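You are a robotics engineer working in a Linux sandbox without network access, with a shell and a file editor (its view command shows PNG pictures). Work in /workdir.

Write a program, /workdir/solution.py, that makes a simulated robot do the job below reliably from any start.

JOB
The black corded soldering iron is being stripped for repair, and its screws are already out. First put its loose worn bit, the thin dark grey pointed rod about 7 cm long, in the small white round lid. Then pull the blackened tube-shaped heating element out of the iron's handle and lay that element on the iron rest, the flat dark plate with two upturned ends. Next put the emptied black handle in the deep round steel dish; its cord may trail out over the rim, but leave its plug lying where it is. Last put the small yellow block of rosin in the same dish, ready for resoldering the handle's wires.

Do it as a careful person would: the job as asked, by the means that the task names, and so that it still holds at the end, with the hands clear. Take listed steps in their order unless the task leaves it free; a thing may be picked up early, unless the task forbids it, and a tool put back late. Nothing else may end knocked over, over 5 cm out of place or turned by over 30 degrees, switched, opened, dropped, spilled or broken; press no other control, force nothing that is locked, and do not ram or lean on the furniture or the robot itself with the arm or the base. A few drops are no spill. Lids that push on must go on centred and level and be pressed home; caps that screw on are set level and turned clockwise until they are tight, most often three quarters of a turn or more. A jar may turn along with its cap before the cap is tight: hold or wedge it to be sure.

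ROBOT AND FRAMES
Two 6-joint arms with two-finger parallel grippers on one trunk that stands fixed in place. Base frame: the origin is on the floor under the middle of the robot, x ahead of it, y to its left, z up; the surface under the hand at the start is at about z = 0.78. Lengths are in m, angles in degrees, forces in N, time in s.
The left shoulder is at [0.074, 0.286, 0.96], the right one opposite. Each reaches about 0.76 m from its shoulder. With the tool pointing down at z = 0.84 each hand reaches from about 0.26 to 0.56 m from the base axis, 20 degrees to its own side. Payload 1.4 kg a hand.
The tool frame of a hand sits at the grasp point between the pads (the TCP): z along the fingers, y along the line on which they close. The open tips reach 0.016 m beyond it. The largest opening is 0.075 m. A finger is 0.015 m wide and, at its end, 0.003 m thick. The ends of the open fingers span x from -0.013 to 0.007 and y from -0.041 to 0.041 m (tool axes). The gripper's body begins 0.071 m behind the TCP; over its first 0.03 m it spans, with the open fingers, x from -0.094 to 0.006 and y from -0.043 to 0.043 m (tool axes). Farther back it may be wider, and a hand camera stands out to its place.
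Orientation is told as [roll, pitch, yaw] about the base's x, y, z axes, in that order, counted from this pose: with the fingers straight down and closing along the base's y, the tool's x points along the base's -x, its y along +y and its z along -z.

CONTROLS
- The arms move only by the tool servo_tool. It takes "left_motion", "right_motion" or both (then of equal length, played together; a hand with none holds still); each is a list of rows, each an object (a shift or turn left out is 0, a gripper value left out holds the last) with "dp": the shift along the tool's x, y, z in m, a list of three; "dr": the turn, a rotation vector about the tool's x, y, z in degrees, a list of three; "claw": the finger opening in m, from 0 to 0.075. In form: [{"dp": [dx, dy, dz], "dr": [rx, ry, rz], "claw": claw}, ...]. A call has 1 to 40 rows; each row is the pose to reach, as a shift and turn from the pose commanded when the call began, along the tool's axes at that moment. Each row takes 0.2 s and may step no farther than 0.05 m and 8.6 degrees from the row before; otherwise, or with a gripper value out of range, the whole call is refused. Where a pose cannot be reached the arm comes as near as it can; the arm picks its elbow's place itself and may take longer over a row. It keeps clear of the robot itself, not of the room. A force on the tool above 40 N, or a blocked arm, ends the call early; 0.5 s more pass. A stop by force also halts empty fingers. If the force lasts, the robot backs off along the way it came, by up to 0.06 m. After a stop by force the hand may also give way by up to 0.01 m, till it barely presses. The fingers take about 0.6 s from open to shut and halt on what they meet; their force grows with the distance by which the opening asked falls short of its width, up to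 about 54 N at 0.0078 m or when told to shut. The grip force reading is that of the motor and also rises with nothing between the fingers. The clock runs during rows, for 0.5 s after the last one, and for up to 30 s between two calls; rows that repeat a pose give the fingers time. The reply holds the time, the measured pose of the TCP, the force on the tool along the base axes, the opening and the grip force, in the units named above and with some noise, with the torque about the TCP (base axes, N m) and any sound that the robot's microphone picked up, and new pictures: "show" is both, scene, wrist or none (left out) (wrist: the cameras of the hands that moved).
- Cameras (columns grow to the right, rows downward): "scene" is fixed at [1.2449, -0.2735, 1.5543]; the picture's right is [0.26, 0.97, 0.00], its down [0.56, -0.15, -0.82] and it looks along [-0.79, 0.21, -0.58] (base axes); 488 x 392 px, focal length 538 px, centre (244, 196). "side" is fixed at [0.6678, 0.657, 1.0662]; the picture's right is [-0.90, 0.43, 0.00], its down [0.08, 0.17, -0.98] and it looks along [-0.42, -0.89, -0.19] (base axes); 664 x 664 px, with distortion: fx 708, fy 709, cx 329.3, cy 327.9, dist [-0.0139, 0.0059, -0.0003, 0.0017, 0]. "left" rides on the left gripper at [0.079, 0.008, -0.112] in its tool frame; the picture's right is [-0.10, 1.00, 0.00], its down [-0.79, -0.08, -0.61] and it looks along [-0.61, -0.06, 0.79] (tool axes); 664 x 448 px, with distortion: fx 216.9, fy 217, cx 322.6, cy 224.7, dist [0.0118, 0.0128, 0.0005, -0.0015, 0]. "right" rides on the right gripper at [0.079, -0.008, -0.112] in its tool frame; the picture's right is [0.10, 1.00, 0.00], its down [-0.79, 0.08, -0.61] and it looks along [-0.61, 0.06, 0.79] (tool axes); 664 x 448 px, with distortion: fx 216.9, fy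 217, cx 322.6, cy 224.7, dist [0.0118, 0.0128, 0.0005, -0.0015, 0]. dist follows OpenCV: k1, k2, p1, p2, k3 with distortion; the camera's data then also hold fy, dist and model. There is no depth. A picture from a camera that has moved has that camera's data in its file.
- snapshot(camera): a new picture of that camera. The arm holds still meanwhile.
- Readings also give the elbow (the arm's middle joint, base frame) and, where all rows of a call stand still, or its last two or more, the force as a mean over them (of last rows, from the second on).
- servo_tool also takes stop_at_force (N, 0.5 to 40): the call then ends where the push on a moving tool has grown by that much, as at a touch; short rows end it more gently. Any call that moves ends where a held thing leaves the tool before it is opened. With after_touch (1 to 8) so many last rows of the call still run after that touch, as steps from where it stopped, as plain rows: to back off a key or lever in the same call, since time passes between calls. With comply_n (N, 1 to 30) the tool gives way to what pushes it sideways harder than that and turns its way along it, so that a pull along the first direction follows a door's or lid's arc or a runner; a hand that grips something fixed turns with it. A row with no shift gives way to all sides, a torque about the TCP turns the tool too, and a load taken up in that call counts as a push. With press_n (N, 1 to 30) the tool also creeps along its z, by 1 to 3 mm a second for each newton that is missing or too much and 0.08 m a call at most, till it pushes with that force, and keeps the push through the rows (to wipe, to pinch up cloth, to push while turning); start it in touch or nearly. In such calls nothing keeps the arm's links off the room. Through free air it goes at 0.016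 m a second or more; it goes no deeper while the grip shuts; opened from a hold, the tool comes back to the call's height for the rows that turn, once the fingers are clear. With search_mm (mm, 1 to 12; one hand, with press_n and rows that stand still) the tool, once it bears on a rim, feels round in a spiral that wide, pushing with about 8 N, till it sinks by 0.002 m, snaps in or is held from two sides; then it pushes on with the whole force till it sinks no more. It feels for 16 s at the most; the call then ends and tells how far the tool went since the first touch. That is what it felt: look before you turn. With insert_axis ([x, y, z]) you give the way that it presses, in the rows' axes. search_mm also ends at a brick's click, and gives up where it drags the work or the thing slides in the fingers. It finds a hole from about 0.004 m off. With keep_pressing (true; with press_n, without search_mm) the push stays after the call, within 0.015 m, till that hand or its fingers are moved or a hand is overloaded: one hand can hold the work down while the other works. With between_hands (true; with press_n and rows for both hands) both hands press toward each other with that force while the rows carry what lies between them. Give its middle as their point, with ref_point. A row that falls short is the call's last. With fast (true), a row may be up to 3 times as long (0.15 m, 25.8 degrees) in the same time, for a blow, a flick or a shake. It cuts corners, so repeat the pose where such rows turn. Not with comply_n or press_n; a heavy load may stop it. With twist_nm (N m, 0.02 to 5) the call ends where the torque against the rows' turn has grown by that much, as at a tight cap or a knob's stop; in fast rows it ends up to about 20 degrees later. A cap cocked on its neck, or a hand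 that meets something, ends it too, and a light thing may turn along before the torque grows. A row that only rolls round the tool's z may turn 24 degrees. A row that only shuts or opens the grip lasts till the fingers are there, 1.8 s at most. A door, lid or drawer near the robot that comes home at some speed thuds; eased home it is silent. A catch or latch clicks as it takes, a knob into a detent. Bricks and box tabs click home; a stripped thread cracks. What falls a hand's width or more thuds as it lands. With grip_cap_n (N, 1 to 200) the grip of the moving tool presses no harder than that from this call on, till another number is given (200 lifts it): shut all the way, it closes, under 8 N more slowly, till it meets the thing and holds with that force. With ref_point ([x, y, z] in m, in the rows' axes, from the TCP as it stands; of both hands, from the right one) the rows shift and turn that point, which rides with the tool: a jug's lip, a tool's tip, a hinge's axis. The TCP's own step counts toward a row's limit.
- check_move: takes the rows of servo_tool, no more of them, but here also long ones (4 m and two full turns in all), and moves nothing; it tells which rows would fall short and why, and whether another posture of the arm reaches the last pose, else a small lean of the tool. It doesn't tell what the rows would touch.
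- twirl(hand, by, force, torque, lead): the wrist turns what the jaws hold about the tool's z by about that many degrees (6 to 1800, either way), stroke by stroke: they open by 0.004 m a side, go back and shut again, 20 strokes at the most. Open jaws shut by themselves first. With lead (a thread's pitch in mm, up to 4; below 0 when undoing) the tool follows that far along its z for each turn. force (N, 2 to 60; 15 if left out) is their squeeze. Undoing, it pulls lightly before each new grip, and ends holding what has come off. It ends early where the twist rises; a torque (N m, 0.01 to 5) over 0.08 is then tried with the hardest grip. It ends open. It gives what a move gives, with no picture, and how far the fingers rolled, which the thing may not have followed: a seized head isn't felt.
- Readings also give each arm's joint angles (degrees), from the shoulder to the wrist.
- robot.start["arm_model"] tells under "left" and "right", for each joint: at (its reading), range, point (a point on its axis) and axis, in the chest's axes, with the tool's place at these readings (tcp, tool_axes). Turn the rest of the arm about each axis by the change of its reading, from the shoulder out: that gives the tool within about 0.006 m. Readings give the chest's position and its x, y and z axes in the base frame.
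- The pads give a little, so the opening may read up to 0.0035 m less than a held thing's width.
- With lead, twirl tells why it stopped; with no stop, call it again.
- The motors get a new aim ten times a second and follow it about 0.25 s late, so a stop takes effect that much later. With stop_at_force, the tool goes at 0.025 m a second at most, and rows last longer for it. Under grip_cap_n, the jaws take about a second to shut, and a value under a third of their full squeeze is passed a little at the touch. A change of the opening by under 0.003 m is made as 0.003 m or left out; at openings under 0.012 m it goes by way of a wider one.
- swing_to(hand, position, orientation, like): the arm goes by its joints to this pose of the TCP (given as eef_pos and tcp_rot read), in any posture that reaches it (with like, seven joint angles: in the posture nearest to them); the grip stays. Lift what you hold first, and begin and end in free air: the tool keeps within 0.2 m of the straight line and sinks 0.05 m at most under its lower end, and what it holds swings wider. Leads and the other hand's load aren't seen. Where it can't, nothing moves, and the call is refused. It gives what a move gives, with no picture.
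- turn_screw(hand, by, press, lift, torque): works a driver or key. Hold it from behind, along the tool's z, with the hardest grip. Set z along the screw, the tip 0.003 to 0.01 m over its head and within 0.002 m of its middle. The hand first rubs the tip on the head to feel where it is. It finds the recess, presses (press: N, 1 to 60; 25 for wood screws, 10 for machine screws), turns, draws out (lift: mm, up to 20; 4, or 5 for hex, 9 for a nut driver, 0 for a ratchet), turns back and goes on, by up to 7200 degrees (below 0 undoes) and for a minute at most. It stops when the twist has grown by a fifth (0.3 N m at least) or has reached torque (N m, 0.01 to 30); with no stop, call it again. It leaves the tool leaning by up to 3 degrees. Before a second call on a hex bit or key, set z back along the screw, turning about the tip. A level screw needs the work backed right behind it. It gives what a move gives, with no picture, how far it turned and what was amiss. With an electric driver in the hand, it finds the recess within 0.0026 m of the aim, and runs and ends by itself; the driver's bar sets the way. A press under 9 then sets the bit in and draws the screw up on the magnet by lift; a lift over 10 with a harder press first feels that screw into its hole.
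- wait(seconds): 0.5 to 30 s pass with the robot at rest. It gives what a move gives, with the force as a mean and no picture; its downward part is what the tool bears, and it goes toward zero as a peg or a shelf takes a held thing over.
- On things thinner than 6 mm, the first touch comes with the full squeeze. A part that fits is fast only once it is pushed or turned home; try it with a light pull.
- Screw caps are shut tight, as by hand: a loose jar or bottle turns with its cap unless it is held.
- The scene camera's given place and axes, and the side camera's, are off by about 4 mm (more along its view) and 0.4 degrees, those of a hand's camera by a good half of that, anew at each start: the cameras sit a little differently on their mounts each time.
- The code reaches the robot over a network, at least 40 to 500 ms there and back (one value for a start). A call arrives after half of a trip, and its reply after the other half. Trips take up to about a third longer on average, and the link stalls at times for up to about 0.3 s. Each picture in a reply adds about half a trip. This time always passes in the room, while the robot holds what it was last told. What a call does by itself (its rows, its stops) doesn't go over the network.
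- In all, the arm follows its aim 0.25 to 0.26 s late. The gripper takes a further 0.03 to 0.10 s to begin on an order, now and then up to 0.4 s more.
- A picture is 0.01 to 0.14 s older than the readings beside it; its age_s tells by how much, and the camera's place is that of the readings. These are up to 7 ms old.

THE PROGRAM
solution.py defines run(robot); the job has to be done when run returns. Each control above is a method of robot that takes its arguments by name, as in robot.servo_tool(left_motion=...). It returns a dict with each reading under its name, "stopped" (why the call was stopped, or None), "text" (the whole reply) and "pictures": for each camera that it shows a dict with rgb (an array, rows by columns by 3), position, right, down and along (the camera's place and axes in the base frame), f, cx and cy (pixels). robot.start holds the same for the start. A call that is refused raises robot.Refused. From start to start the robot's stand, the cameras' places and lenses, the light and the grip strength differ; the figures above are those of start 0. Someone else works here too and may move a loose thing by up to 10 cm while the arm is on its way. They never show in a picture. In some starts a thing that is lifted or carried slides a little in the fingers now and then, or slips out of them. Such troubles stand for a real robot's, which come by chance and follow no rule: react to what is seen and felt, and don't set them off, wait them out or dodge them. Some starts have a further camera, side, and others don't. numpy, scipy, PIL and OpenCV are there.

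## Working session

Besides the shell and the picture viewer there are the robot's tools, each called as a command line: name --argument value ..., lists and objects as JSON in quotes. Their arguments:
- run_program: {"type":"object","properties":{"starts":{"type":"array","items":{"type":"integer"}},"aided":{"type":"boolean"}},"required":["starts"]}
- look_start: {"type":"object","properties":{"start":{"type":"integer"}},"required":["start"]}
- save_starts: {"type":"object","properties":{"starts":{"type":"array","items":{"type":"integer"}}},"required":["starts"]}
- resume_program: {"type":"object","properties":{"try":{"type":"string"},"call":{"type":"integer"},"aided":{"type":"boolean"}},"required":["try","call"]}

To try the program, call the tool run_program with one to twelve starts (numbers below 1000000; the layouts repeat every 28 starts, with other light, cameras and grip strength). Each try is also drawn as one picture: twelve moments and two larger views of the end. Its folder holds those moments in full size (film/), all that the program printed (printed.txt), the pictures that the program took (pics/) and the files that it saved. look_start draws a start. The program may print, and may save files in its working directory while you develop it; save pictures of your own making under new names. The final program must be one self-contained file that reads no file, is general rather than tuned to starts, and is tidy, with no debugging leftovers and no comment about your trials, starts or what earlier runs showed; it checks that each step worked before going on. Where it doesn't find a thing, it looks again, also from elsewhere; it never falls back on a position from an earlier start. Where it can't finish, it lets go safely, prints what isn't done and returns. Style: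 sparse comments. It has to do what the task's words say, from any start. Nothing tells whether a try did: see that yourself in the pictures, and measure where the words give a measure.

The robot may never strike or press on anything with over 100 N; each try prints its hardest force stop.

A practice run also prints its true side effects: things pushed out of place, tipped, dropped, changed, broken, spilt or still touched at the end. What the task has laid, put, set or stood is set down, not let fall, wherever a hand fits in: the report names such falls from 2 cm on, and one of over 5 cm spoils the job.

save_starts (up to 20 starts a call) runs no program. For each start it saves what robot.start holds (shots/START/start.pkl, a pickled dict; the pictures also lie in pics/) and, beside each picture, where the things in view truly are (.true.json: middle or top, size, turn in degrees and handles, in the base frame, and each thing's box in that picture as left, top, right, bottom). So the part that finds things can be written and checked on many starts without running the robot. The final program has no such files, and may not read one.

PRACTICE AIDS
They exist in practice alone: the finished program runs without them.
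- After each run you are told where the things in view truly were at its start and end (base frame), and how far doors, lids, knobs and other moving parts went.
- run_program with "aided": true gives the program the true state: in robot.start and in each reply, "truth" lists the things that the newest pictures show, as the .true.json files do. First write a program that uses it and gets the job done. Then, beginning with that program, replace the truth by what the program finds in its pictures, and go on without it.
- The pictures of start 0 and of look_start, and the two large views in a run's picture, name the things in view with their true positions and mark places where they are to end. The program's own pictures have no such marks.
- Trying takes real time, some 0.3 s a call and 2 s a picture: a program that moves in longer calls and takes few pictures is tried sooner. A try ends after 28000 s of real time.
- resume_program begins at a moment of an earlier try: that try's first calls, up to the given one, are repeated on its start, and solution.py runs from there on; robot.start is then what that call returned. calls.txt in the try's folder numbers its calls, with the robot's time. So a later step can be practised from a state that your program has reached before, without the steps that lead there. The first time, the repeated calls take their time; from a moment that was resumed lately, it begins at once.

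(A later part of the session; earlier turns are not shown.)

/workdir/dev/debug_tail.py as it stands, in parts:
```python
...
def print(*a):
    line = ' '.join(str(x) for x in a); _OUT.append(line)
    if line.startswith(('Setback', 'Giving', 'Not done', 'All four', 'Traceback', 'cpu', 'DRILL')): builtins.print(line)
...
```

View /workdir/dev/m1.png

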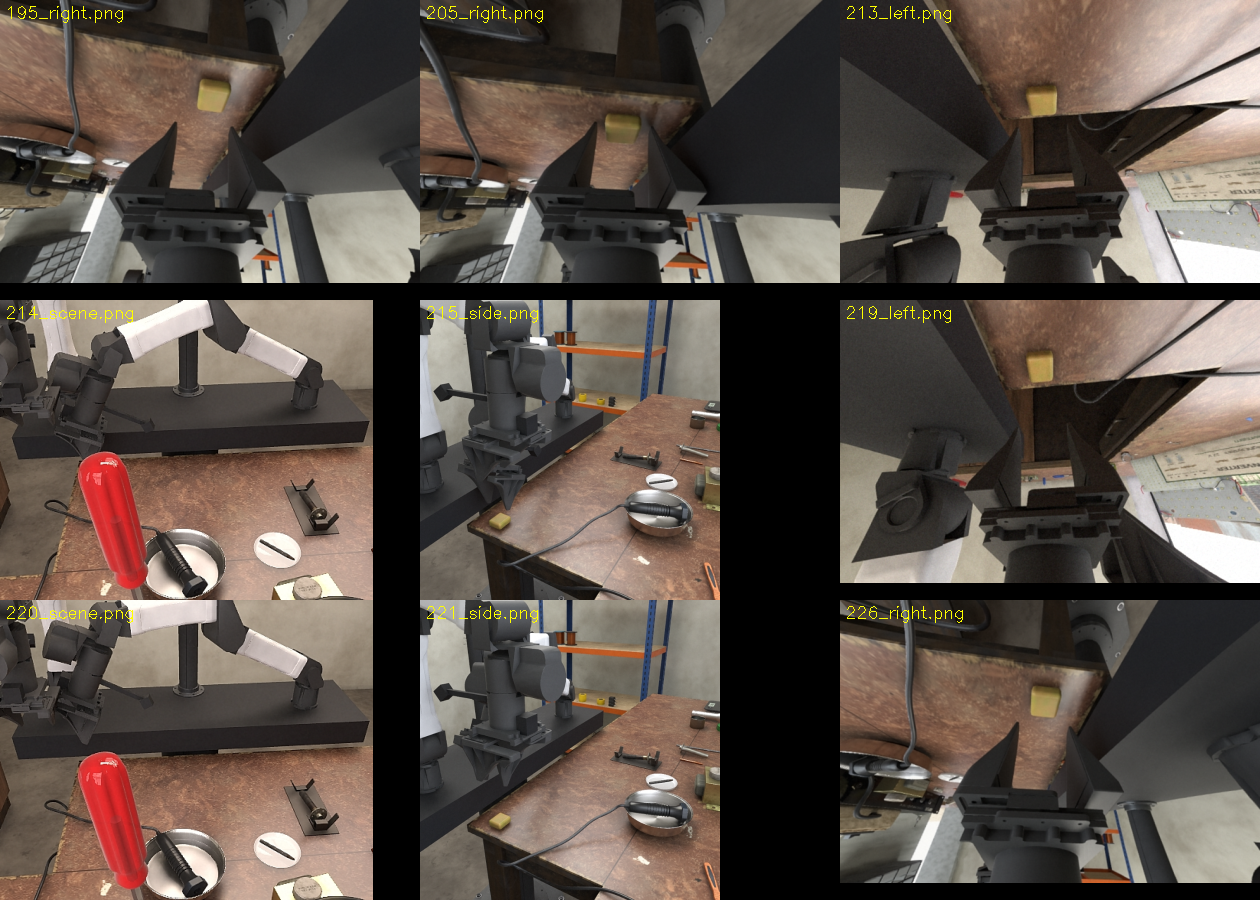

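```bash
cd /workdir; cat > dev/mm.py <<'EOF'
import cv2, numpy as np, os
def mont(files, out, cols, w=420, h=300, names=None, crop=None):
    M = np.zeros((h*((len(files)+cols-1)//cols), w*cols, 3), np.uint8)
    for k, f in enumerate(files):
        im = cv2.imread(f)
        if crop: im = im[int(crop[0]*im.shape[0]):int(crop[1]*im.shape[0])]
        s = min(w/im.shape[1], h/im.shape[0]); im = cv2.resize(im, None, fx=s, fy=s, interpolation=cv2.INTER_AREA)[:h, :w]
        cv2.putText(im, names[k] if names else os.path.basename(f), (5, 18), 0, 0.55, (0, 255, 255), 1)
        M[k//cols*h:k//cols*h+im.shape[0], k%cols*w:k%cols*w+im.shape[1]] = im
    cv2.imwrite(out, M)
EOF
python3 - <<'EOF'
import sys, glob, os; sys.path.insert(0, 'dev')
from mm import mont
fs = sorted(glob.glob('runs/018_start3243/pics/*_left.png'))
fs = [f for f in fs if 178 <= int(os.path.basename(f)[:3]) <= 224]
print([os.path.basename(f) for f in fs])
mont(fs[-9:], 'dev/m1.png', 3)
ds = sorted(glob.glob('runs/018_start*'))
mont([sorted(glob.glob(d + '/film/*.png'))[-1] for d in ds], 'dev/m2.png', 4, 380, 300, [d[-4:] for d in ds])
EOF
```

```text
['180_left.png', '188_left.png', '192_left.png', '196_left.png', '200_left.png', '205_left.png', '210_left.png', '214_left.png', '220_left.png', '224_left.png']
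```

View /workdir/dev/m1.png

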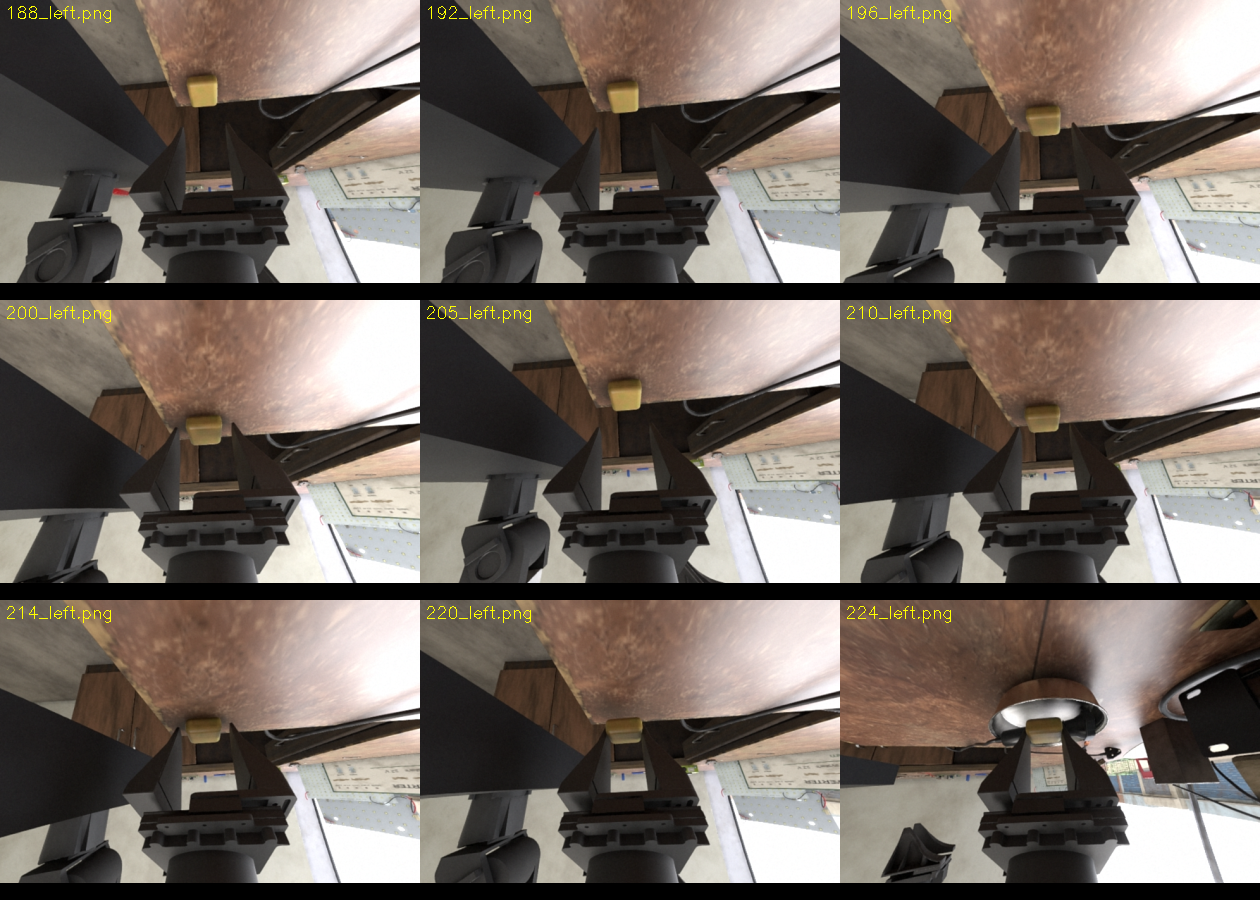

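View /workdir/dev/m2.png

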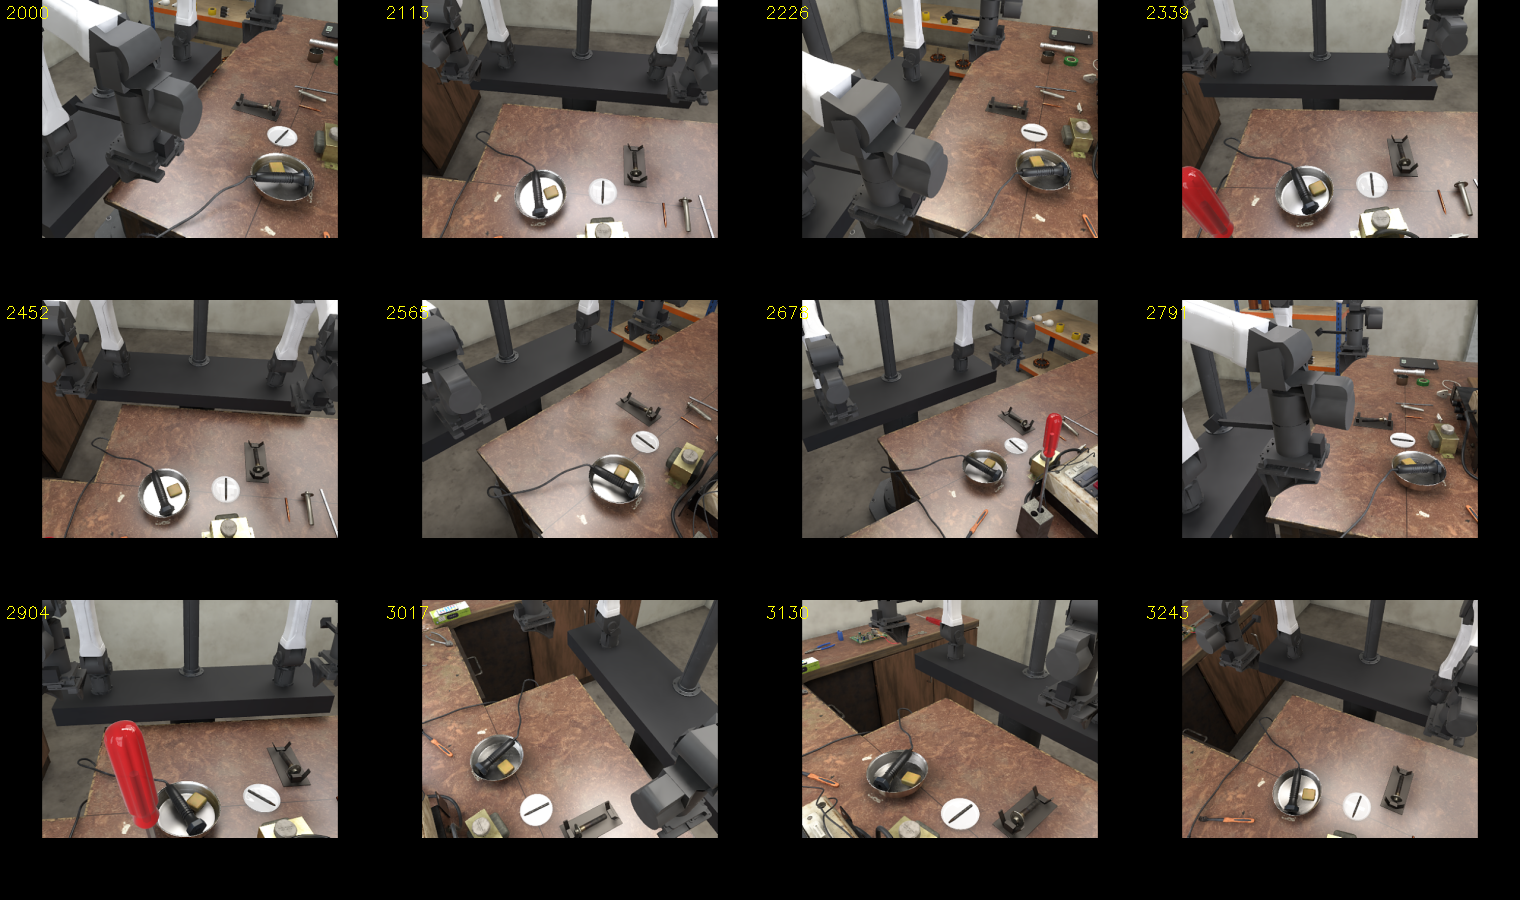

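run_program --starts '[41001,52318,63427,74536,85645,96754,107863,218972,330081,441190,552299,663408]'

```text
start 41001: the program ran to its end; ended at 308 s after 194 calls; force stops 0; side effects: none; picture: runs/019_start41001/film.png
truly, at the start (base frame, m): old soldering bit middle [0.346, 0.0, 0.783], turned -90.0 degrees; cloudy tub lid middle [0.54, 0.12, 0.785], turned -90.0 degrees; soldering iron middle [0.375, -0.091, 0.796], turned 58.0 degrees; steel parts dish middle [0.58, -0.06, 0.801], turned -90.0 degrees; block of rosin middle [0.3, -0.18, 0.788], turned -90.0 degrees; iron heating element middle [0.461, -0.144, 0.803], turned 58.0 degrees; soldering iron rest middle [0.43, 0.22, 0.8], turned -90.0 degrees; soldering iron cord middle [0.468, -0.249, 0.773]; new pointed soldering bit middle [0.586, 0.3, 0.783], turned -90.0 degrees; fan capacitor middle [0.676, 0.121, 0.849], turned -90.0 degrees
truly, at the end (base frame, m): old soldering bit middle [0.54, 0.121, 0.787], turned -90.0 degrees; cloudy tub lid middle [0.54, 0.12, 0.785], turned -90.0 degrees; soldering iron middle [0.578, -0.065, 0.819], turned 111.0 degrees; steel parts dish middle [0.58, -0.06, 0.801], turned -90.0 degrees; block of rosin middle [0.564, -0.029, 0.802], turned -59.0 degrees; iron heating element middle [0.435, 0.22, 0.796], turned -91.0 degrees; soldering iron rest middle [0.43, 0.22, 0.8], turned -90.0 degrees; soldering iron cord middle [0.514, -0.271, 0.779]; spare heating element middle [0.578, 0.359, 0.793], turned 60.0 degrees; new pointed soldering bit middle [0.586, 0.3, 0.783], turned -90.0 degrees; stick of solder middle [0.59, 0.42, 0.782], turned -84.0 degrees; spare fuse carrier middle [0.683, 0.31, 0.787], turned -80.0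 degrees; tin of nuts middle [0.535, 0.65, 0.8], turned -90.0 degrees
truly, parts that move: amplifier treble knob turns from -135 (shut) to 135 (open) degrees: -0 at the start, -0 to -0 on the way, -0 at the end; amplifier bass knob turns from -135 (shut) to 135 (open) degrees: -0 at the start, -0 to -0 on the way, -0 at the end
All four steps are done.

start 52318: the program ran to its end; ended at 298 s after 200 calls; force stops 0; side effects: none; picture: runs/019_start52318/film.png
truly, at the start (base frame, m): old soldering bit middle [0.346, 0.1, 0.783], turned -90.0 degrees; cloudy tub lid middle [0.54, 0.22, 0.785], turned -90.0 degrees; soldering iron middle [0.375, 0.009, 0.796], turned 58.0 degrees; steel parts dish middle [0.58, 0.04, 0.801], turned -90.0 degrees; block of rosin middle [0.3, -0.08, 0.788], turned -90.0 degrees; iron heating element middle [0.461, -0.044, 0.803], turned 58.0 degrees; soldering iron rest middle [0.43, 0.32, 0.8], turned -90.0 degrees; soldering iron cord middle [0.468, -0.149, 0.773]; fan capacitor middle [0.676, 0.221, 0.849], turned -90.0 degrees; mains transformer middle [0.67, 0.227, 0.81], turned -79.0 degrees; new pointed soldering bit middle [0.586, 0.4, 0.783], turned -90.0 degrees
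truly, at the end (base frame, m): old soldering bit middle [0.54, 0.221, 0.787], turned -90.0 degrees; cloudy tub lid middle [0.539, 0.22, 0.785], turned -90.0 degrees; soldering iron middle [0.579, 0.033, 0.819], turned 114.0 degrees; steel parts dish middle [0.58, 0.04, 0.801], turned -90.0 degrees; block of rosin middle [0.57, 0.072, 0.802], turned -65.0 degrees; iron heating element middle [0.435, 0.322, 0.796], turned -89.0 degrees; soldering iron rest middle [0.43, 0.32, 0.8], turned -90.0 degrees; soldering iron cord middle [0.514, -0.173, 0.779]; new pointed soldering bit middle [0.586, 0.4, 0.783], turned -90.0 degrees; spare heating element middle [0.578, 0.459, 0.793], turned 60.0 degrees; stick of solder middle [0.59, 0.52, 0.782], turned -84.0 degrees; fan capacitor middle [0.676, 0.221, 0.849], turned -90.0 degrees; mains transformer middle [0.67, 0.227, 0.81], turned -79.0 degrees; spare fuse carrier middle [0.683, 0.41, 0.787], turned -80.0 degrees
truly, parts that move: amplifier treble knob turns from -135 (shut) to 135 (open) degrees: -0 at the start, -0 to -0 on the way, -0 at the end; amplifier bass knob turns from -135 (shut) to 135 (open) degrees: -0 at the start, -0 to -0 on the way, -0 at the end; amplifier volume knob turns from -135 (shut) to 135 (open) degrees: -0 at the start, -0 to -0 on the way, -0 at the end; test board main switch turns from -8 (shut) to 8 (open) degrees: -8 at the start, -8 to -8 on the way, -8 at the end; test bulb switch turns from -11 (shut) to 11 (open) degrees: -11 at the start, -11 to -11 on the way, -11 at the end
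All four steps are done.

start 63427: the program ran to its end; ended at 373 s after 217 calls; force stops 0; side effects: none; picture: runs/019_start63427/film.png
truly, at the start (base frame, m): old soldering bit middle [0.346, 0.05, 0.783], turned -90.0 degrees; cloudy tub lid middle [0.54, 0.17, 0.785], turned -90.0 degrees; soldering iron middle [0.375, -0.041, 0.796], turned 58.0 degrees; steel parts dish middle [0.58, -0.01, 0.801], turned -90.0 degrees; block of rosin middle [0.3, -0.13, 0.788], turned -90.0 degrees; iron heating element middle [0.461, -0.094, 0.803], turned 58.0 degrees; soldering iron rest middle [0.43, 0.27, 0.8], turned -90.0 degrees; soldering iron cord middle [0.468, -0.199, 0.773]; fan capacitor middle [0.676, 0.171, 0.849], turned -90.0 degrees; new pointed soldering bit middle [0.586, 0.35, 0.783], turned -90.0 degrees; mains transformer middle [0.67, 0.177, 0.81], turned -79.0 degrees; spare heating element middle [0.578, 0.409, 0.793], turned 60.0 degrees
truly, at the end (base frame, m): old soldering bit middle [0.538, 0.171, 0.787], turned -90.0 degrees; cloudy tub lid middle [0.539, 0.17, 0.785], turned -90.0 degrees; soldering iron middle [0.58, -0.018, 0.819], turned 107.0 degrees; steel parts dish middle [0.58, -0.01, 0.801], turned -90.0 degrees; block of rosin middle [0.569, 0.019, 0.802], turned -67.0 degrees; iron heating element middle [0.435, 0.271, 0.796], turned -89.0 degrees; soldering iron rest middle [0.43, 0.27, 0.8], turned -90.0 degrees; soldering iron cord middle [0.513, -0.22, 0.779]; spare heating element middle [0.578, 0.409, 0.793], turned 60.0 degrees; new pointed soldering bit middle [0.586, 0.35, 0.783], turned -90.0 degrees; stick of solder middle [0.59, 0.47, 0.782], turned -84.0 degrees; fan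 capacitor middle [0.676, 0.171, 0.849], turned -90.0 degrees; spare fuse carrier middle [0.683, 0.36, 0.787], turned -80.0 degrees; mains transformer middle [0.67, 0.177, 0.81], turned -79.0 degrees
truly, parts that move: amplifier treble knob turns from -135 (shut) to 135 (open) degrees: -0 at the start, -0 to -0 on the way, -0 at the end; amplifier bass knob turns from -135 (shut) to 135 (open) degrees: -0 at the start, -0 to -0 on the way, -0 at the end; test board main switch turns from -8 (shut) to 8 (open) degrees: -8 at the start, -8 to -8 on the way, -8 at the end
Setback: the rosin slipped out of the left hand.
All four steps are done.

start 74536: the program ran to its end; ended at 272 s after 182 calls; force stops 0; side effects: none; picture: runs/019_start74536/film.png
truly, at the start (base frame, m): old soldering bit middle [0.296, 0.0, 0.783], turned -90.0 degrees; cloudy tub lid middle [0.49, 0.12, 0.785], turned -90.0 degrees; soldering iron middle [0.325, -0.091, 0.796], turned 58.0 degrees; steel parts dish middle [0.53, -0.06, 0.801], turned -90.0 degrees; block of rosin middle [0.25, -0.18, 0.788], turned -90.0 degrees; iron heating element middle [0.411, -0.144, 0.803], turned 58.0 degrees; soldering iron cord middle [0.418, -0.249, 0.773]; soldering iron rest middle [0.38, 0.22, 0.8], turned -90.0 degrees; fan capacitor middle [0.626, 0.121, 0.849], turned -90.0 degrees; mains transformer middle [0.62, 0.127, 0.81], turned -79.0 degrees; new pointed soldering bit middle [0.536, 0.3, 0.783], turned -90.0 degrees
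truly, at the end (base frame, m): old soldering bit middle [0.489, 0.121, 0.787], turned -60.0 degrees; cloudy tub lid middle [0.489, 0.121, 0.785], turned -90.0 degrees; soldering iron middle [0.529, -0.065, 0.819], turned 119.0 degrees; steel parts dish middle [0.53, -0.06, 0.801], turned -90.0 degrees; block of rosin middle [0.515, -0.028, 0.802], turned -66.0 degrees; iron heating element middle [0.382, 0.22, 0.796], turned -89.0 degrees; soldering iron rest middle [0.38, 0.22, 0.8], turned -90.0 degrees; soldering iron cord middle [0.46, -0.272, 0.779]; spare heating element middle [0.528, 0.359, 0.793], turned 60.0 degrees; new pointed soldering bit middle [0.536, 0.3, 0.783], turned -90.0 degrees; stick of solder middle [0.54, 0.42, 0.782], turned -84.0 degrees; spare fuse carrier middle [0.633, 0.31, 0.787], turned -80.0 degrees; fan capacitor middle [0.626, 0.121, 0.849], turned -90.0 degrees; mains transformer middle [0.62, 0.127, 0.81], turned -79.0 degrees; tin of nuts middle [0.485, 0.65, 0.8], turned -90.0 degrees; amplifier bass knob middle [0.69, 0.319, 0.826], turned to -0.0 degrees (shut -135.0, open 135.0)
truly, parts that move: amplifier treble knob turns from -135 (shut) to 135 (open) degrees: -0 at the start, -0 to -0 on the way, -0 at the end; amplifier bass knob turns from -135 (shut) to 135 (open) degrees: -0 at the start, -0 to -0 on the way, -0 at the end
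All four steps are done.

start 85645: the program ran to its end; ended at 261 s after 188 calls; force stops 0; side effects: none; picture: runs/019_start85645/film.png
truly, at the start (base frame, m): old soldering bit middle [0.346, 0.0, 0.783], turned -90.0 degrees; cloudy tub lid middle [0.54, 0.12, 0.785], turned -90.0 degrees; soldering iron middle [0.375, -0.091, 0.796], turned 58.0 degrees; steel parts dish middle [0.58, -0.06, 0.801], turned -90.0 degrees; block of rosin middle [0.3, -0.18, 0.788], turned -90.0 degrees; iron heating element middle [0.461, -0.144, 0.803], turned 58.0 degrees; soldering iron cord middle [0.468, -0.249, 0.773]; soldering iron rest middle [0.43, 0.22, 0.8], turned -90.0 degrees; fan capacitor middle [0.676, 0.121, 0.849], turned -90.0 degrees; new pointed soldering bit middle [0.586, 0.3, 0.783], turned -90.0 degrees
truly, at the end (base frame, m): old soldering bit middle [0.538, 0.121, 0.787], turned -90.0 degrees; cloudy tub lid middle [0.539, 0.121, 0.785], turned -90.0 degrees; soldering iron middle [0.58, -0.069, 0.819], turned 106.0 degrees; steel parts dish middle [0.58, -0.06, 0.801], turned -90.0 degrees; block of rosin middle [0.573, -0.032, 0.802], turned -72.0 degrees; iron heating element middle [0.434, 0.22, 0.796], turned -90.0 degrees; soldering iron rest middle [0.43, 0.22, 0.8], turned -90.0 degrees; soldering iron cord middle [0.513, -0.269, 0.779]; spare heating element middle [0.578, 0.359, 0.793], turned 60.0 degrees; new pointed soldering bit middle [0.586, 0.3, 0.783], turned -90.0 degrees; stick of solder middle [0.59, 0.42, 0.782], turned -84.0 degrees; spare fuse carrier middle [0.683, 0.31, 0.787], turned -80.0 degrees; tin of nuts middle [0.535, 0.65, 0.8], turned -90.0 degrees
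truly, parts that move: amplifier treble knob turns from -135 (shut) to 135 (open) degrees: -0 at the start, -0 to -0 on the way, -0 at the end; amplifier bass knob turns from -135 (shut) to 135 (open) degrees: -0 at the start, -0 to -0 on the way, -0 at the end; test board main switch turns from -8 (shut) to 8 (open) degrees: -8 at the start, -8 to -8 on the way, -8 at the end
All four steps are done.

start 96754: the program ran to its end; ended at 588 s after 381 calls; force stops 0; side effects: parts dish was pushed out of place; picture: runs/019_start96754/film.png
truly, at the start (base frame, m): old soldering bit middle [0.346, 0.1, 0.783], turned -90.0 degrees; cloudy tub lid middle [0.54, 0.22, 0.785], turned -90.0 degrees; soldering iron middle [0.375, 0.009, 0.796], turned 58.0 degrees; steel parts dish middle [0.58, 0.04, 0.801], turned -90.0 degrees; block of rosin middle [0.3, -0.08, 0.788], turned -90.0 degrees; iron heating element middle [0.461, -0.044, 0.803], turned 58.0 degrees; soldering iron rest middle [0.43, 0.32, 0.8], turned -90.0 degrees; soldering iron cord middle [0.468, -0.149, 0.773]; fan capacitor middle [0.676, 0.221, 0.849], turned -90.0 degrees; mains transformer middle [0.67, 0.227, 0.81], turned -79.0 degrees; new pointed soldering bit middle [0.586, 0.4, 0.783], turned -90.0 degrees
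truly, at the end (base frame, m): old soldering bit middle [0.54, 0.221, 0.787], turned -90.0 degrees; cloudy tub lid middle [0.54, 0.22, 0.785], turned -90.0 degrees; soldering iron middle [0.675, 0.06, 0.819], turned 115.0 degrees; steel parts dish middle [0.674, 0.069, 0.801], turned -86.0 degrees; block of rosin middle [0.649, 0.093, 0.802], turned -42.0 degrees; iron heating element middle [0.429, 0.321, 0.796], turned -91.0 degrees; soldering iron rest middle [0.433, 0.32, 0.8], turned -89.0 degrees; new pointed soldering bit middle [0.586, 0.4, 0.783], turned -90.0 degrees; spare heating element middle [0.578, 0.459, 0.793], turned 60.0 degrees; soldering iron cord middle [0.563, -0.16, 0.786]; stick of solder middle [0.59, 0.52, 0.782], turned -84.0 degrees; fan capacitor middle [0.676, 0.221, 0.849], turned -90.0 degrees; mains transformer middle [0.67, 0.227, 0.81], turned -79.0 degrees; spare fuse carrier middle [0.683, 0.41, 0.787], turned -80.0 degrees
truly, parts that move: amplifier treble knob turns from -135 (shut) to 135 (open) degrees: -0 at the start, -0 to -0 on the way, 0 at the end; amplifier bass knob turns from -135 (shut) to 135 (open) degrees: -0 at the start, -0 to -0 on the way, -0 at the end; amplifier volume knob turns from -135 (shut) to 135 (open) degrees: -0 at the start, -0 to -0 on the way, -0 at the end; test board main switch turns from -8 (shut) to 8 (open) degrees: -8 at the start, -8 to -8 on the way, -8 at the end; switch of the right socket turns from -11 (shut) to 11 (open) degrees: -11 at the start, -11 to -11 on the way, -11 at the end
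Setback: the element slipped out of the left hand.
Setback: something is in the way of the left hand.
Setback: something is in the way of the left hand.
Setback: the heating element is not on the rest.
Setback: the right arm cannot reach its goal.
Setback: the right arm cannot reach its goal.
Setback: the right arm cannot reach its goal.
Setback: the handle slipped out of the left hand.
All four steps are done.

start 107863: the program ran to its end; ended at 280 s after 192 calls; force stops 0; side effects: none; picture: runs/019_start107863/film.png
truly, at the start (base frame, m): old soldering bit middle [0.346, 0.05, 0.783], turned -90.0 degrees; cloudy tub lid middle [0.54, 0.17, 0.785], turned -90.0 degrees; soldering iron middle [0.375, -0.041, 0.796], turned 58.0 degrees; steel parts dish middle [0.58, -0.01, 0.801], turned -90.0 degrees; block of rosin middle [0.3, -0.13, 0.788], turned -90.0 degrees; iron heating element middle [0.461, -0.094, 0.803], turned 58.0 degrees; soldering iron rest middle [0.43, 0.27, 0.8], turned -90.0 degrees; soldering iron cord middle [0.468, -0.199, 0.773]; fan capacitor middle [0.676, 0.171, 0.849], turned -90.0 degrees; new pointed soldering bit middle [0.586, 0.35, 0.783], turned -90.0 degrees; mains transformer middle [0.67, 0.177, 0.81], turned -79.0 degrees; spare heating element middle [0.578, 0.409, 0.793], turned 60.0 degrees
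truly, at the end (base frame, m): old soldering bit middle [0.54, 0.171, 0.787], turned -90.0 degrees; cloudy tub lid middle [0.54, 0.17, 0.785], turned -90.0 degrees; soldering iron middle [0.58, -0.018, 0.819], turned 108.0 degrees; steel parts dish middle [0.58, -0.01, 0.801], turned -90.0 degrees; block of rosin middle [0.568, 0.021, 0.802], turned -65.0 degrees; iron heating element middle [0.432, 0.272, 0.796], turned -89.0 degrees; soldering iron rest middle [0.43, 0.27, 0.8], turned -90.0 degrees; soldering iron cord middle [0.513, -0.22, 0.779]; spare heating element middle [0.578, 0.409, 0.793], turned 60.0 degrees; new pointed soldering bit middle [0.586, 0.35, 0.783], turned -90.0 degrees; stick of solder middle [0.59, 0.47, 0.782], turned -84.0 degrees; fan capacitor middle [0.676, 0.171, 0.849], turned -90.0 degrees; spare fuse carrier middle [0.683, 0.36, 0.787], turned -80.0 degrees; mains transformer middle [0.67, 0.177, 0.81], turned -79.0 degrees
truly, parts that move: amplifier treble knob turns from -135 (shut) to 135 (open) degrees: -0 at the start, -0 to -0 on the way, -0 at the end; amplifier bass knob turns from -135 (shut) to 135 (open) degrees: -0 at the start, -0 to -0 on the way, -0 at the end
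All four steps are done.

start 218972: the program ran to its end; ended at 330 s after 184 calls; force stops 0; side effects: none; picture: runs/019_start218972/film.png
truly, at the start (base frame, m): old soldering bit middle [0.296, 0.0, 0.783], turned -90.0 degrees; cloudy tub lid middle [0.49, 0.12, 0.785], turned -90.0 degrees; soldering iron middle [0.325, -0.091, 0.796], turned 58.0 degrees; steel parts dish middle [0.53, -0.06, 0.801], turned -90.0 degrees; block of rosin middle [0.25, -0.18, 0.788], turned -90.0 degrees; iron heating element middle [0.411, -0.144, 0.803], turned 58.0 degrees; soldering iron cord middle [0.418, -0.249, 0.773]; soldering iron rest middle [0.38, 0.22, 0.8], turned -90.0 degrees; fan capacitor middle [0.626, 0.121, 0.849], turned -90.0 degrees; mains transformer middle [0.62, 0.127, 0.81], turned -79.0 degrees; new pointed soldering bit middle [0.536, 0.3, 0.783], turned -90.0 degrees; old toothbrush middle [0.686, -0.224, 0.787], turned -68.0 degrees
truly, at the end (base frame, m): old soldering bit middle [0.49, 0.119, 0.787], turned -15.0 degrees; cloudy tub lid middle [0.49, 0.12, 0.785], turned -90.0 degrees; soldering iron middle [0.532, -0.066, 0.819], turned 119.0 degrees; steel parts dish middle [0.53, -0.06, 0.801], turned -90.0 degrees; block of rosin middle [0.516, -0.027, 0.802], turned -65.0 degrees; iron heating element middle [0.382, 0.22, 0.796], turned -89.0 degrees; soldering iron rest middle [0.38, 0.22, 0.8], turned -90.0 degrees; soldering iron cord middle [0.46, -0.272, 0.779]; spare heating element middle [0.528, 0.359, 0.793], turned 60.0 degrees; new pointed soldering bit middle [0.536, 0.3, 0.783], turned -90.0 degrees; stick of solder middle [0.54, 0.42, 0.782], turned -84.0 degrees; spare fuse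 carrier middle [0.633, 0.31, 0.787], turned -80.0 degrees; fan capacitor middle [0.626, 0.121, 0.849], turned -90.0 degrees; mains transformer middle [0.62, 0.127, 0.81], turned -79.0 degrees; amplifier bass knob middle [0.69, 0.319, 0.826], turned to -0.0 degrees (shut -135.0, open 135.0); tin of nuts middle [0.485, 0.65, 0.8], turned -90.0 degrees
truly, parts that move: amplifier treble knob turns from -135 (shut) to 135 (open) degrees: -0 at the start, -0 to -0 on the way, -0 at the end; amplifier bass knob turns from -135 (shut) to 135 (open) degrees: -0 at the start, -0 to -0 on the way, -0 at the end
All four steps are done.

start 330081: the program ran to its end; ended at 360 s after 199 calls; force stops 0; side effects: none; picture: runs/019_start330081/film.png
truly, at the start (base frame, m): old soldering bit middle [0.346, 0.0, 0.783], turned -90.0 degrees; cloudy tub lid middle [0.54, 0.12, 0.785], turned -90.0 degrees; soldering iron middle [0.375, -0.091, 0.796], turned 58.0 degrees; steel parts dish middle [0.58, -0.06, 0.801], turned -90.0 degrees; block of rosin middle [0.3, -0.18, 0.788], turned -90.0 degrees; iron heating element middle [0.461, -0.144, 0.803], turned 58.0 degrees; soldering iron cord middle [0.468, -0.249, 0.773]; soldering iron rest middle [0.43, 0.22, 0.8], turned -90.0 degrees; fan capacitor middle [0.676, 0.121, 0.849], turned -90.0 degrees
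truly, at the end (base frame, m): old soldering bit middle [0.539, 0.12, 0.787], turned -90.0 degrees; cloudy tub lid middle [0.54, 0.12, 0.785], turned -90.0 degrees; soldering iron middle [0.58, -0.068, 0.819], turned 109.0 degrees; steel parts dish middle [0.58, -0.06, 0.801], turned -90.0 degrees; block of rosin middle [0.563, -0.029, 0.802], turned -60.0 degrees; iron heating element middle [0.435, 0.22, 0.796], turned -89.0 degrees; soldering iron rest middle [0.43, 0.22, 0.8], turned -90.0 degrees; soldering iron cord middle [0.514, -0.27, 0.779]; spare heating element middle [0.578, 0.359, 0.793], turned 60.0 degrees; new pointed soldering bit middle [0.586, 0.3, 0.783], turned -90.0 degrees; stick of solder middle [0.59, 0.42, 0.782], turned -84.0 degrees; spare fuse carrier middle [0.683, 0.31, 0.787], turned -80.0 degrees; tin of nuts middle [0.535, 0.65, 0.8], turned -90.0 degrees
truly, parts that move: amplifier treble knob turns from -135 (shut) to 135 (open) degrees: -0 at the start, -0 to -0 on the way, -0 at the end; amplifier bass knob turns from -135 (shut) to 135 (open) degrees: -0 at the start, -0 to -0 on the way, -0 at the end; amplifier volume knob turns from -135 (shut) to 135 (open) degrees: -0 at the start, -0 to -0 on the way, -0 at the end
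All four steps are done.

start 441190: the program ran to its end; ended at 310 s after 200 calls; force stops 0; side effects: none; picture: runs/019_start441190/film.png
truly, at the start (base frame, m): old soldering bit middle [0.346, 0.1, 0.783], turned -90.0 degrees; cloudy tub lid middle [0.54, 0.22, 0.785], turned -90.0 degrees; soldering iron middle [0.375, 0.009, 0.796], turned 58.0 degrees; steel parts dish middle [0.58, 0.04, 0.801], turned -90.0 degrees; block of rosin middle [0.3, -0.08, 0.788], turned -90.0 degrees; iron heating element middle [0.461, -0.044, 0.803], turned 58.0 degrees; soldering iron rest middle [0.43, 0.32, 0.8], turned -90.0 degrees; soldering iron cord middle [0.468, -0.149, 0.773]; fan capacitor middle [0.676, 0.221, 0.849], turned -90.0 degrees; mains transformer middle [0.67, 0.227, 0.81], turned -79.0 degrees; new pointed soldering bit middle [0.586, 0.4, 0.783], turned -90.0 degrees
truly, at the end (base frame, m): old soldering bit middle [0.54, 0.22, 0.787], turned -90.0 degrees; cloudy tub lid middle [0.54, 0.22, 0.785], turned -90.0 degrees; soldering iron middle [0.584, 0.033, 0.819], turned 100.0 degrees; steel parts dish middle [0.585, 0.042, 0.801], turned -90.0 degrees; block of rosin middle [0.579, 0.074, 0.802], turned -78.0 degrees; iron heating element middle [0.434, 0.321, 0.796], turned -90.0 degrees; soldering iron rest middle [0.43, 0.32, 0.8], turned -90.0 degrees; soldering iron cord middle [0.511, -0.162, 0.779]; new pointed soldering bit middle [0.586, 0.4, 0.783], turned -90.0 degrees; spare heating element middle [0.578, 0.459, 0.793], turned 60.0 degrees; stick of solder middle [0.59, 0.52, 0.782], turned -84.0 degrees; fan capacitor middle [0.676, 0.221, 0.849], turned -90.0 degrees; mains transformer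 middle [0.67, 0.227, 0.81], turned -79.0 degrees; spare fuse carrier middle [0.683, 0.41, 0.787], turned -80.0 degrees
truly, parts that move: amplifier treble knob turns from -135 (shut) to 135 (open) degrees: -0 at the start, -0 to -0 on the way, -0 at the end; amplifier bass knob turns from -135 (shut) to 135 (open) degrees: -0 at the start, -0 to -0 on the way, -0 at the end
All four steps are done.

start 552299: the program ran to its end; ended at 334 s after 198 calls; force stops 0; side effects: none; picture: runs/019_start552299/film.png
truly, at the start (base frame, m): old soldering bit middle [0.346, 0.05, 0.783], turned -90.0 degrees; cloudy tub lid middle [0.54, 0.17, 0.785], turned -90.0 degrees; soldering iron middle [0.375, -0.041, 0.796], turned 58.0 degrees; steel parts dish middle [0.58, -0.01, 0.801], turned -90.0 degrees; block of rosin middle [0.3, -0.13, 0.788], turned -90.0 degrees; iron heating element middle [0.461, -0.094, 0.803], turned 58.0 degrees; soldering iron cord middle [0.468, -0.199, 0.773]; soldering iron rest middle [0.43, 0.27, 0.8], turned -90.0 degrees
truly, at the end (base frame, m): old soldering bit middle [0.54, 0.171, 0.787], turned -105.0 degrees; cloudy tub lid middle [0.54, 0.17, 0.785], turned -90.0 degrees; soldering iron middle [0.58, -0.018, 0.819], turned 108.0 degrees; steel parts dish middle [0.58, -0.01, 0.801], turned -90.0 degrees; block of rosin middle [0.567, 0.018, 0.802], turned -60.0 degrees; iron heating element middle [0.434, 0.272, 0.796], turned -89.0 degrees; soldering iron rest middle [0.43, 0.27, 0.8], turned -90.0 degrees; soldering iron cord middle [0.512, -0.219, 0.779]; spare heating element middle [0.578, 0.409, 0.793], turned 60.0 degrees; new pointed soldering bit middle [0.586, 0.35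, 0.783], turned -90.0 degrees; stick of solder middle [0.59, 0.47, 0.782], turned -84.0 degrees; fan capacitor middle [0.676, 0.171, 0.849], turned -90.0 degrees; spare fuse carrier middle [0.683, 0.36, 0.787], turned -80.0 degrees; mains transformer middle [0.67, 0.177, 0.81], turned -79.0 degrees
truly, parts that move: amplifier treble knob turns from -135 (shut) to 135 (open) degrees: -0 at the start, -0 to -0 on the way, -0 at the end; amplifier bass knob turns from -135 (shut) to 135 (open) degrees: -0 at the start, -0 to -0 on the way, -0 at the end
All four steps are done.

start 663408: the program ran to its end; ended at 273 s after 187 calls; force stops 0; side effects: none; picture: runs/019_start663408/film.png
truly, at the start (base frame, m): old soldering bit middle [0.296, 0.0, 0.783], turned -90.0 degrees; cloudy tub lid middle [0.49, 0.12, 0.785], turned -90.0 degrees; soldering iron middle [0.325, -0.091, 0.796], turned 58.0 degrees; steel parts dish middle [0.53, -0.06, 0.801], turned -90.0 degrees; block of rosin middle [0.25, -0.18, 0.788], turned -90.0 degrees; iron heating element middle [0.411, -0.144, 0.803], turned 58.0 degrees; soldering iron cord middle [0.418, -0.249, 0.773]; soldering iron rest middle [0.38, 0.22, 0.8], turned -90.0 degrees; fan capacitor middle [0.626, 0.121, 0.849], turned -90.0 degrees; mains transformer middle [0.62, 0.127, 0.81], turned -79.0 degrees; old toothbrush middle [0.686, -0.224, 0.787], turned -68.0 degrees; new pointed soldering bit middle [0.536, 0.3, 0.783], turned -90.0 degrees
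truly, at the end (base frame, m): old soldering bit middle [0.488, 0.118, 0.787], turned -15.0 degrees; cloudy tub lid middle [0.49, 0.118, 0.785], turned -90.0 degrees; soldering iron middle [0.529, -0.065, 0.819], turned 119.0 degrees; steel parts dish middle [0.53, -0.06, 0.801], turned -90.0 degrees; block of rosin middle [0.516, -0.03, 0.802], turned -69.0 degrees; iron heating element middle [0.383, 0.22, 0.796], turned -89.0 degrees; soldering iron rest middle [0.38, 0.22, 0.8], turned -90.0 degrees; soldering iron cord middle [0.46, -0.272, 0.779]; spare heating element middle [0.528, 0.359, 0.793], turned 60.0 degrees; new pointed soldering bit middle [0.536, 0.3, 0.783], turned -90.0 degrees; stick of solder middle [0.54, 0.42, 0.782], turned -84.0 degrees; spare fuse carrier middle [0.633, 0.31, 0.787], turned -80.0 degrees; fan capacitor middle [0.626, 0.121, 0.849], turned -90.0 degrees; mains transformer middle [0.62, 0.127, 0.81], turned -79.0 degrees; tin of nuts middle [0.485, 0.65, 0.8], turned -90.0 degrees; amplifier bass knob middle [0.69, 0.319, 0.826], turned to -0.0 degrees (shut -135.0, open 135.0)
truly, parts that move: amplifier treble knob turns from -135 (shut) to 135 (open) degrees: -0 at the start, -0 to -0 on the way, -0 at the end; amplifier bass knob turns from -135 (shut) to 135 (open) degrees: -0 at the start, -0 to -0 on the way, -0 at the end
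All four steps are done.
```

View /workdir/runs/019_start96754/film.png

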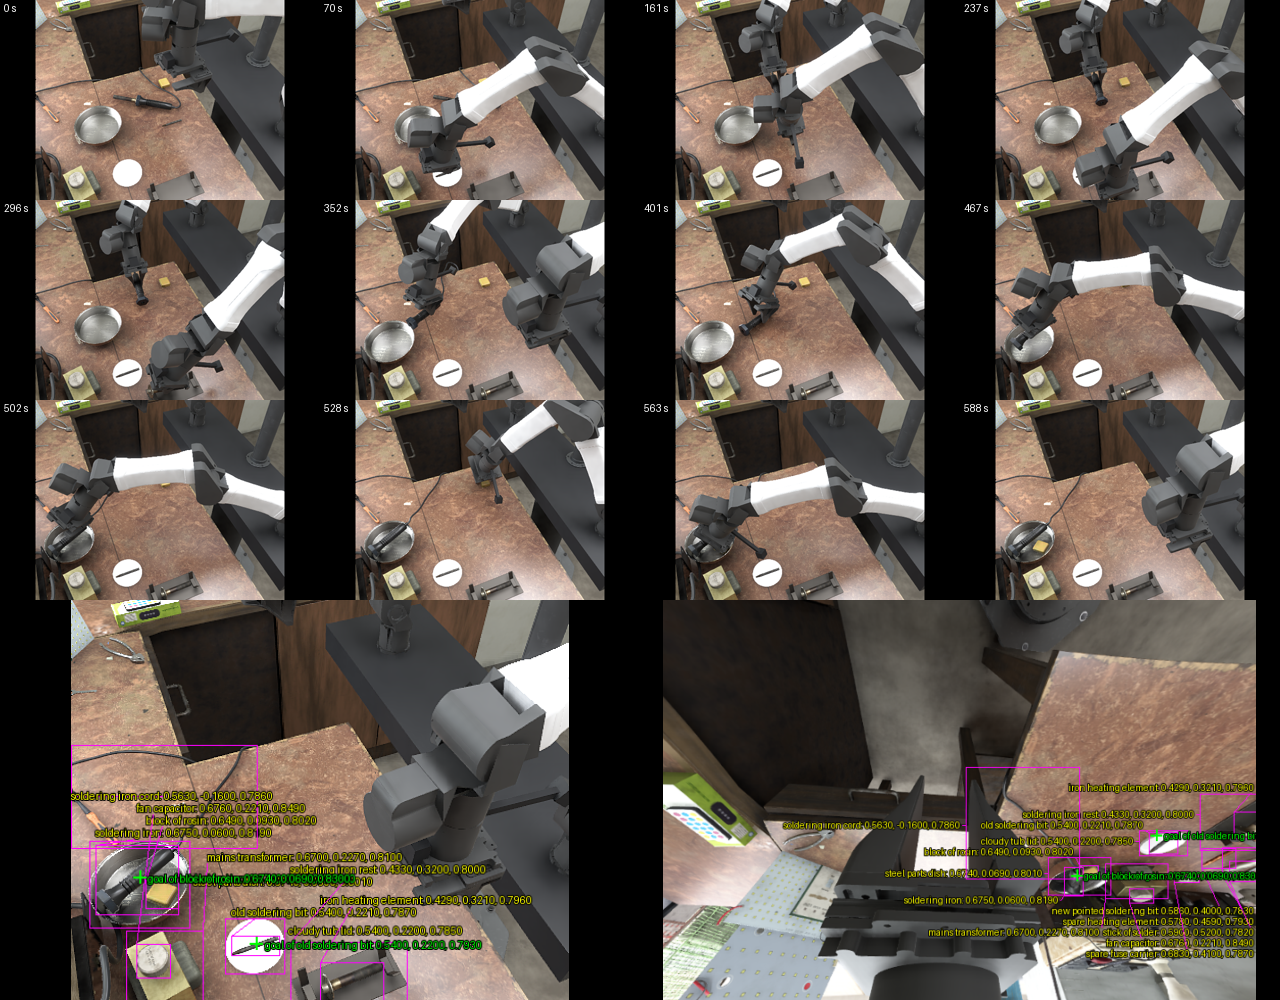

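```bash
cd /workdir; cp solution.py dev/final_v2.py; cp -r dev/src dev/src_019; python3 - <<'EOF'
import glob, os
fs = sorted(glob.glob('runs/019_start96754/pics/*_scene.png'))
print([os.path.basename(f)[:3] for f in fs]); print(set(os.path.basename(f)[4:] for f in glob.glob('runs/019_start96754/pics/*.png')))
EOF
```

```text
['000', '013', '017', '021', '030', '035', '039', '044', '054', '061', '065', '069', '074', '080', '085', '090', '095', '107', '115', '119', '123', '127', '131', '135', '139', '143', '148', '152', '157', '161', '166', '170', '174', '181', '186', '190', '194', '198', '204', '208', '213', '218', '228', '233', '237', '241', '245', '249', '254', '258', '267', '272', '276', '282', '289', '296', '300', '304', '310', '317', '321', '326', '333', '342', '347', '352', '358', '363', '368', '372', '379', '388', '392']
{'left.png', 'right.png', 'side.png', 'scene.png'}
```

```bash
cd /workdir; python3 - <<'EOF'
import sys; sys.path.insert(0, 'dev')
from mm import mont
p = 'runs/019_start96754/pics/'
mont([p + f'{n}_scene.png' for n in (208, 213, 218, 228, 233, 237, 241, 245, 249, 254, 258, 267)], 'dev/m1.png', 4, 380, 300)
mont([p + f'{n+1}_side.png' for n in (208, 213, 218, 228, 233, 237, 241, 245, 249, 254, 258, 267)], 'dev/m2.png', 4, 380, 300)
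EOF
sed -n '196,250p' runs/019_start96754/calls.txt | tr '\n' ';'
```

```text
196 301.7 s snapshot;197 302.0 s snapshot;198 303.9 s servo_tool;199 305.1 s servo_tool;200 306.2 s servo_tool;201 307.1 s snapshot;202 307.4 s snapshot;203 311.0 s servo_tool;204 312.1 s servo_tool;205 313.3 s servo_tool;206 314.0 s snapshot;207 314.4 s snapshot;208 316.6 s servo_tool;209 317.7 s servo_tool;210 318.7 s servo_tool;211 319.6 s servo_tool;212 320.8 s servo_tool;213 322.1 s servo_tool;214 324.7 s servo_tool;215 325.9 s servo_tool;216 326.5 s snapshot;217 326.9 s snapshot;218 330.0 s servo_tool;219 336.2 s servo_tool;220 337.4 s servo_tool;221 338.1 s snapshot;222 338.5 s snapshot;223 340.6 s servo_tool;224 341.8 s servo_tool;225 343.1 s snapshot;226 343.4 s snapshot;227 345.3 s servo_tool;228 346.5 s servo_tool;229 347.8 s snapshot;230 348.1 s snapshot;231 350.0 s servo_tool;232 351.2 s servo_tool;233 352.4 s snapshot;234 352.8 s snapshot;235 356.4 s servo_tool;236 357.6 s servo_tool;237 358.4 s snapshot;238 358.8 s snapshot;239 361.1 s servo_tool;240 363.0 s servo_tool;241 364.1 s servo_tool;242 364.9 s snapshot;243 365.3 s snapshot;244 367.1 s servo_tool;245 368.3 s servo_tool;246 369.1 s snapshot;247 369.5 s snapshot;248 371.4 s servo_tool;249 372.4 s servo_tool;250 373.4 s servo_tool;
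```

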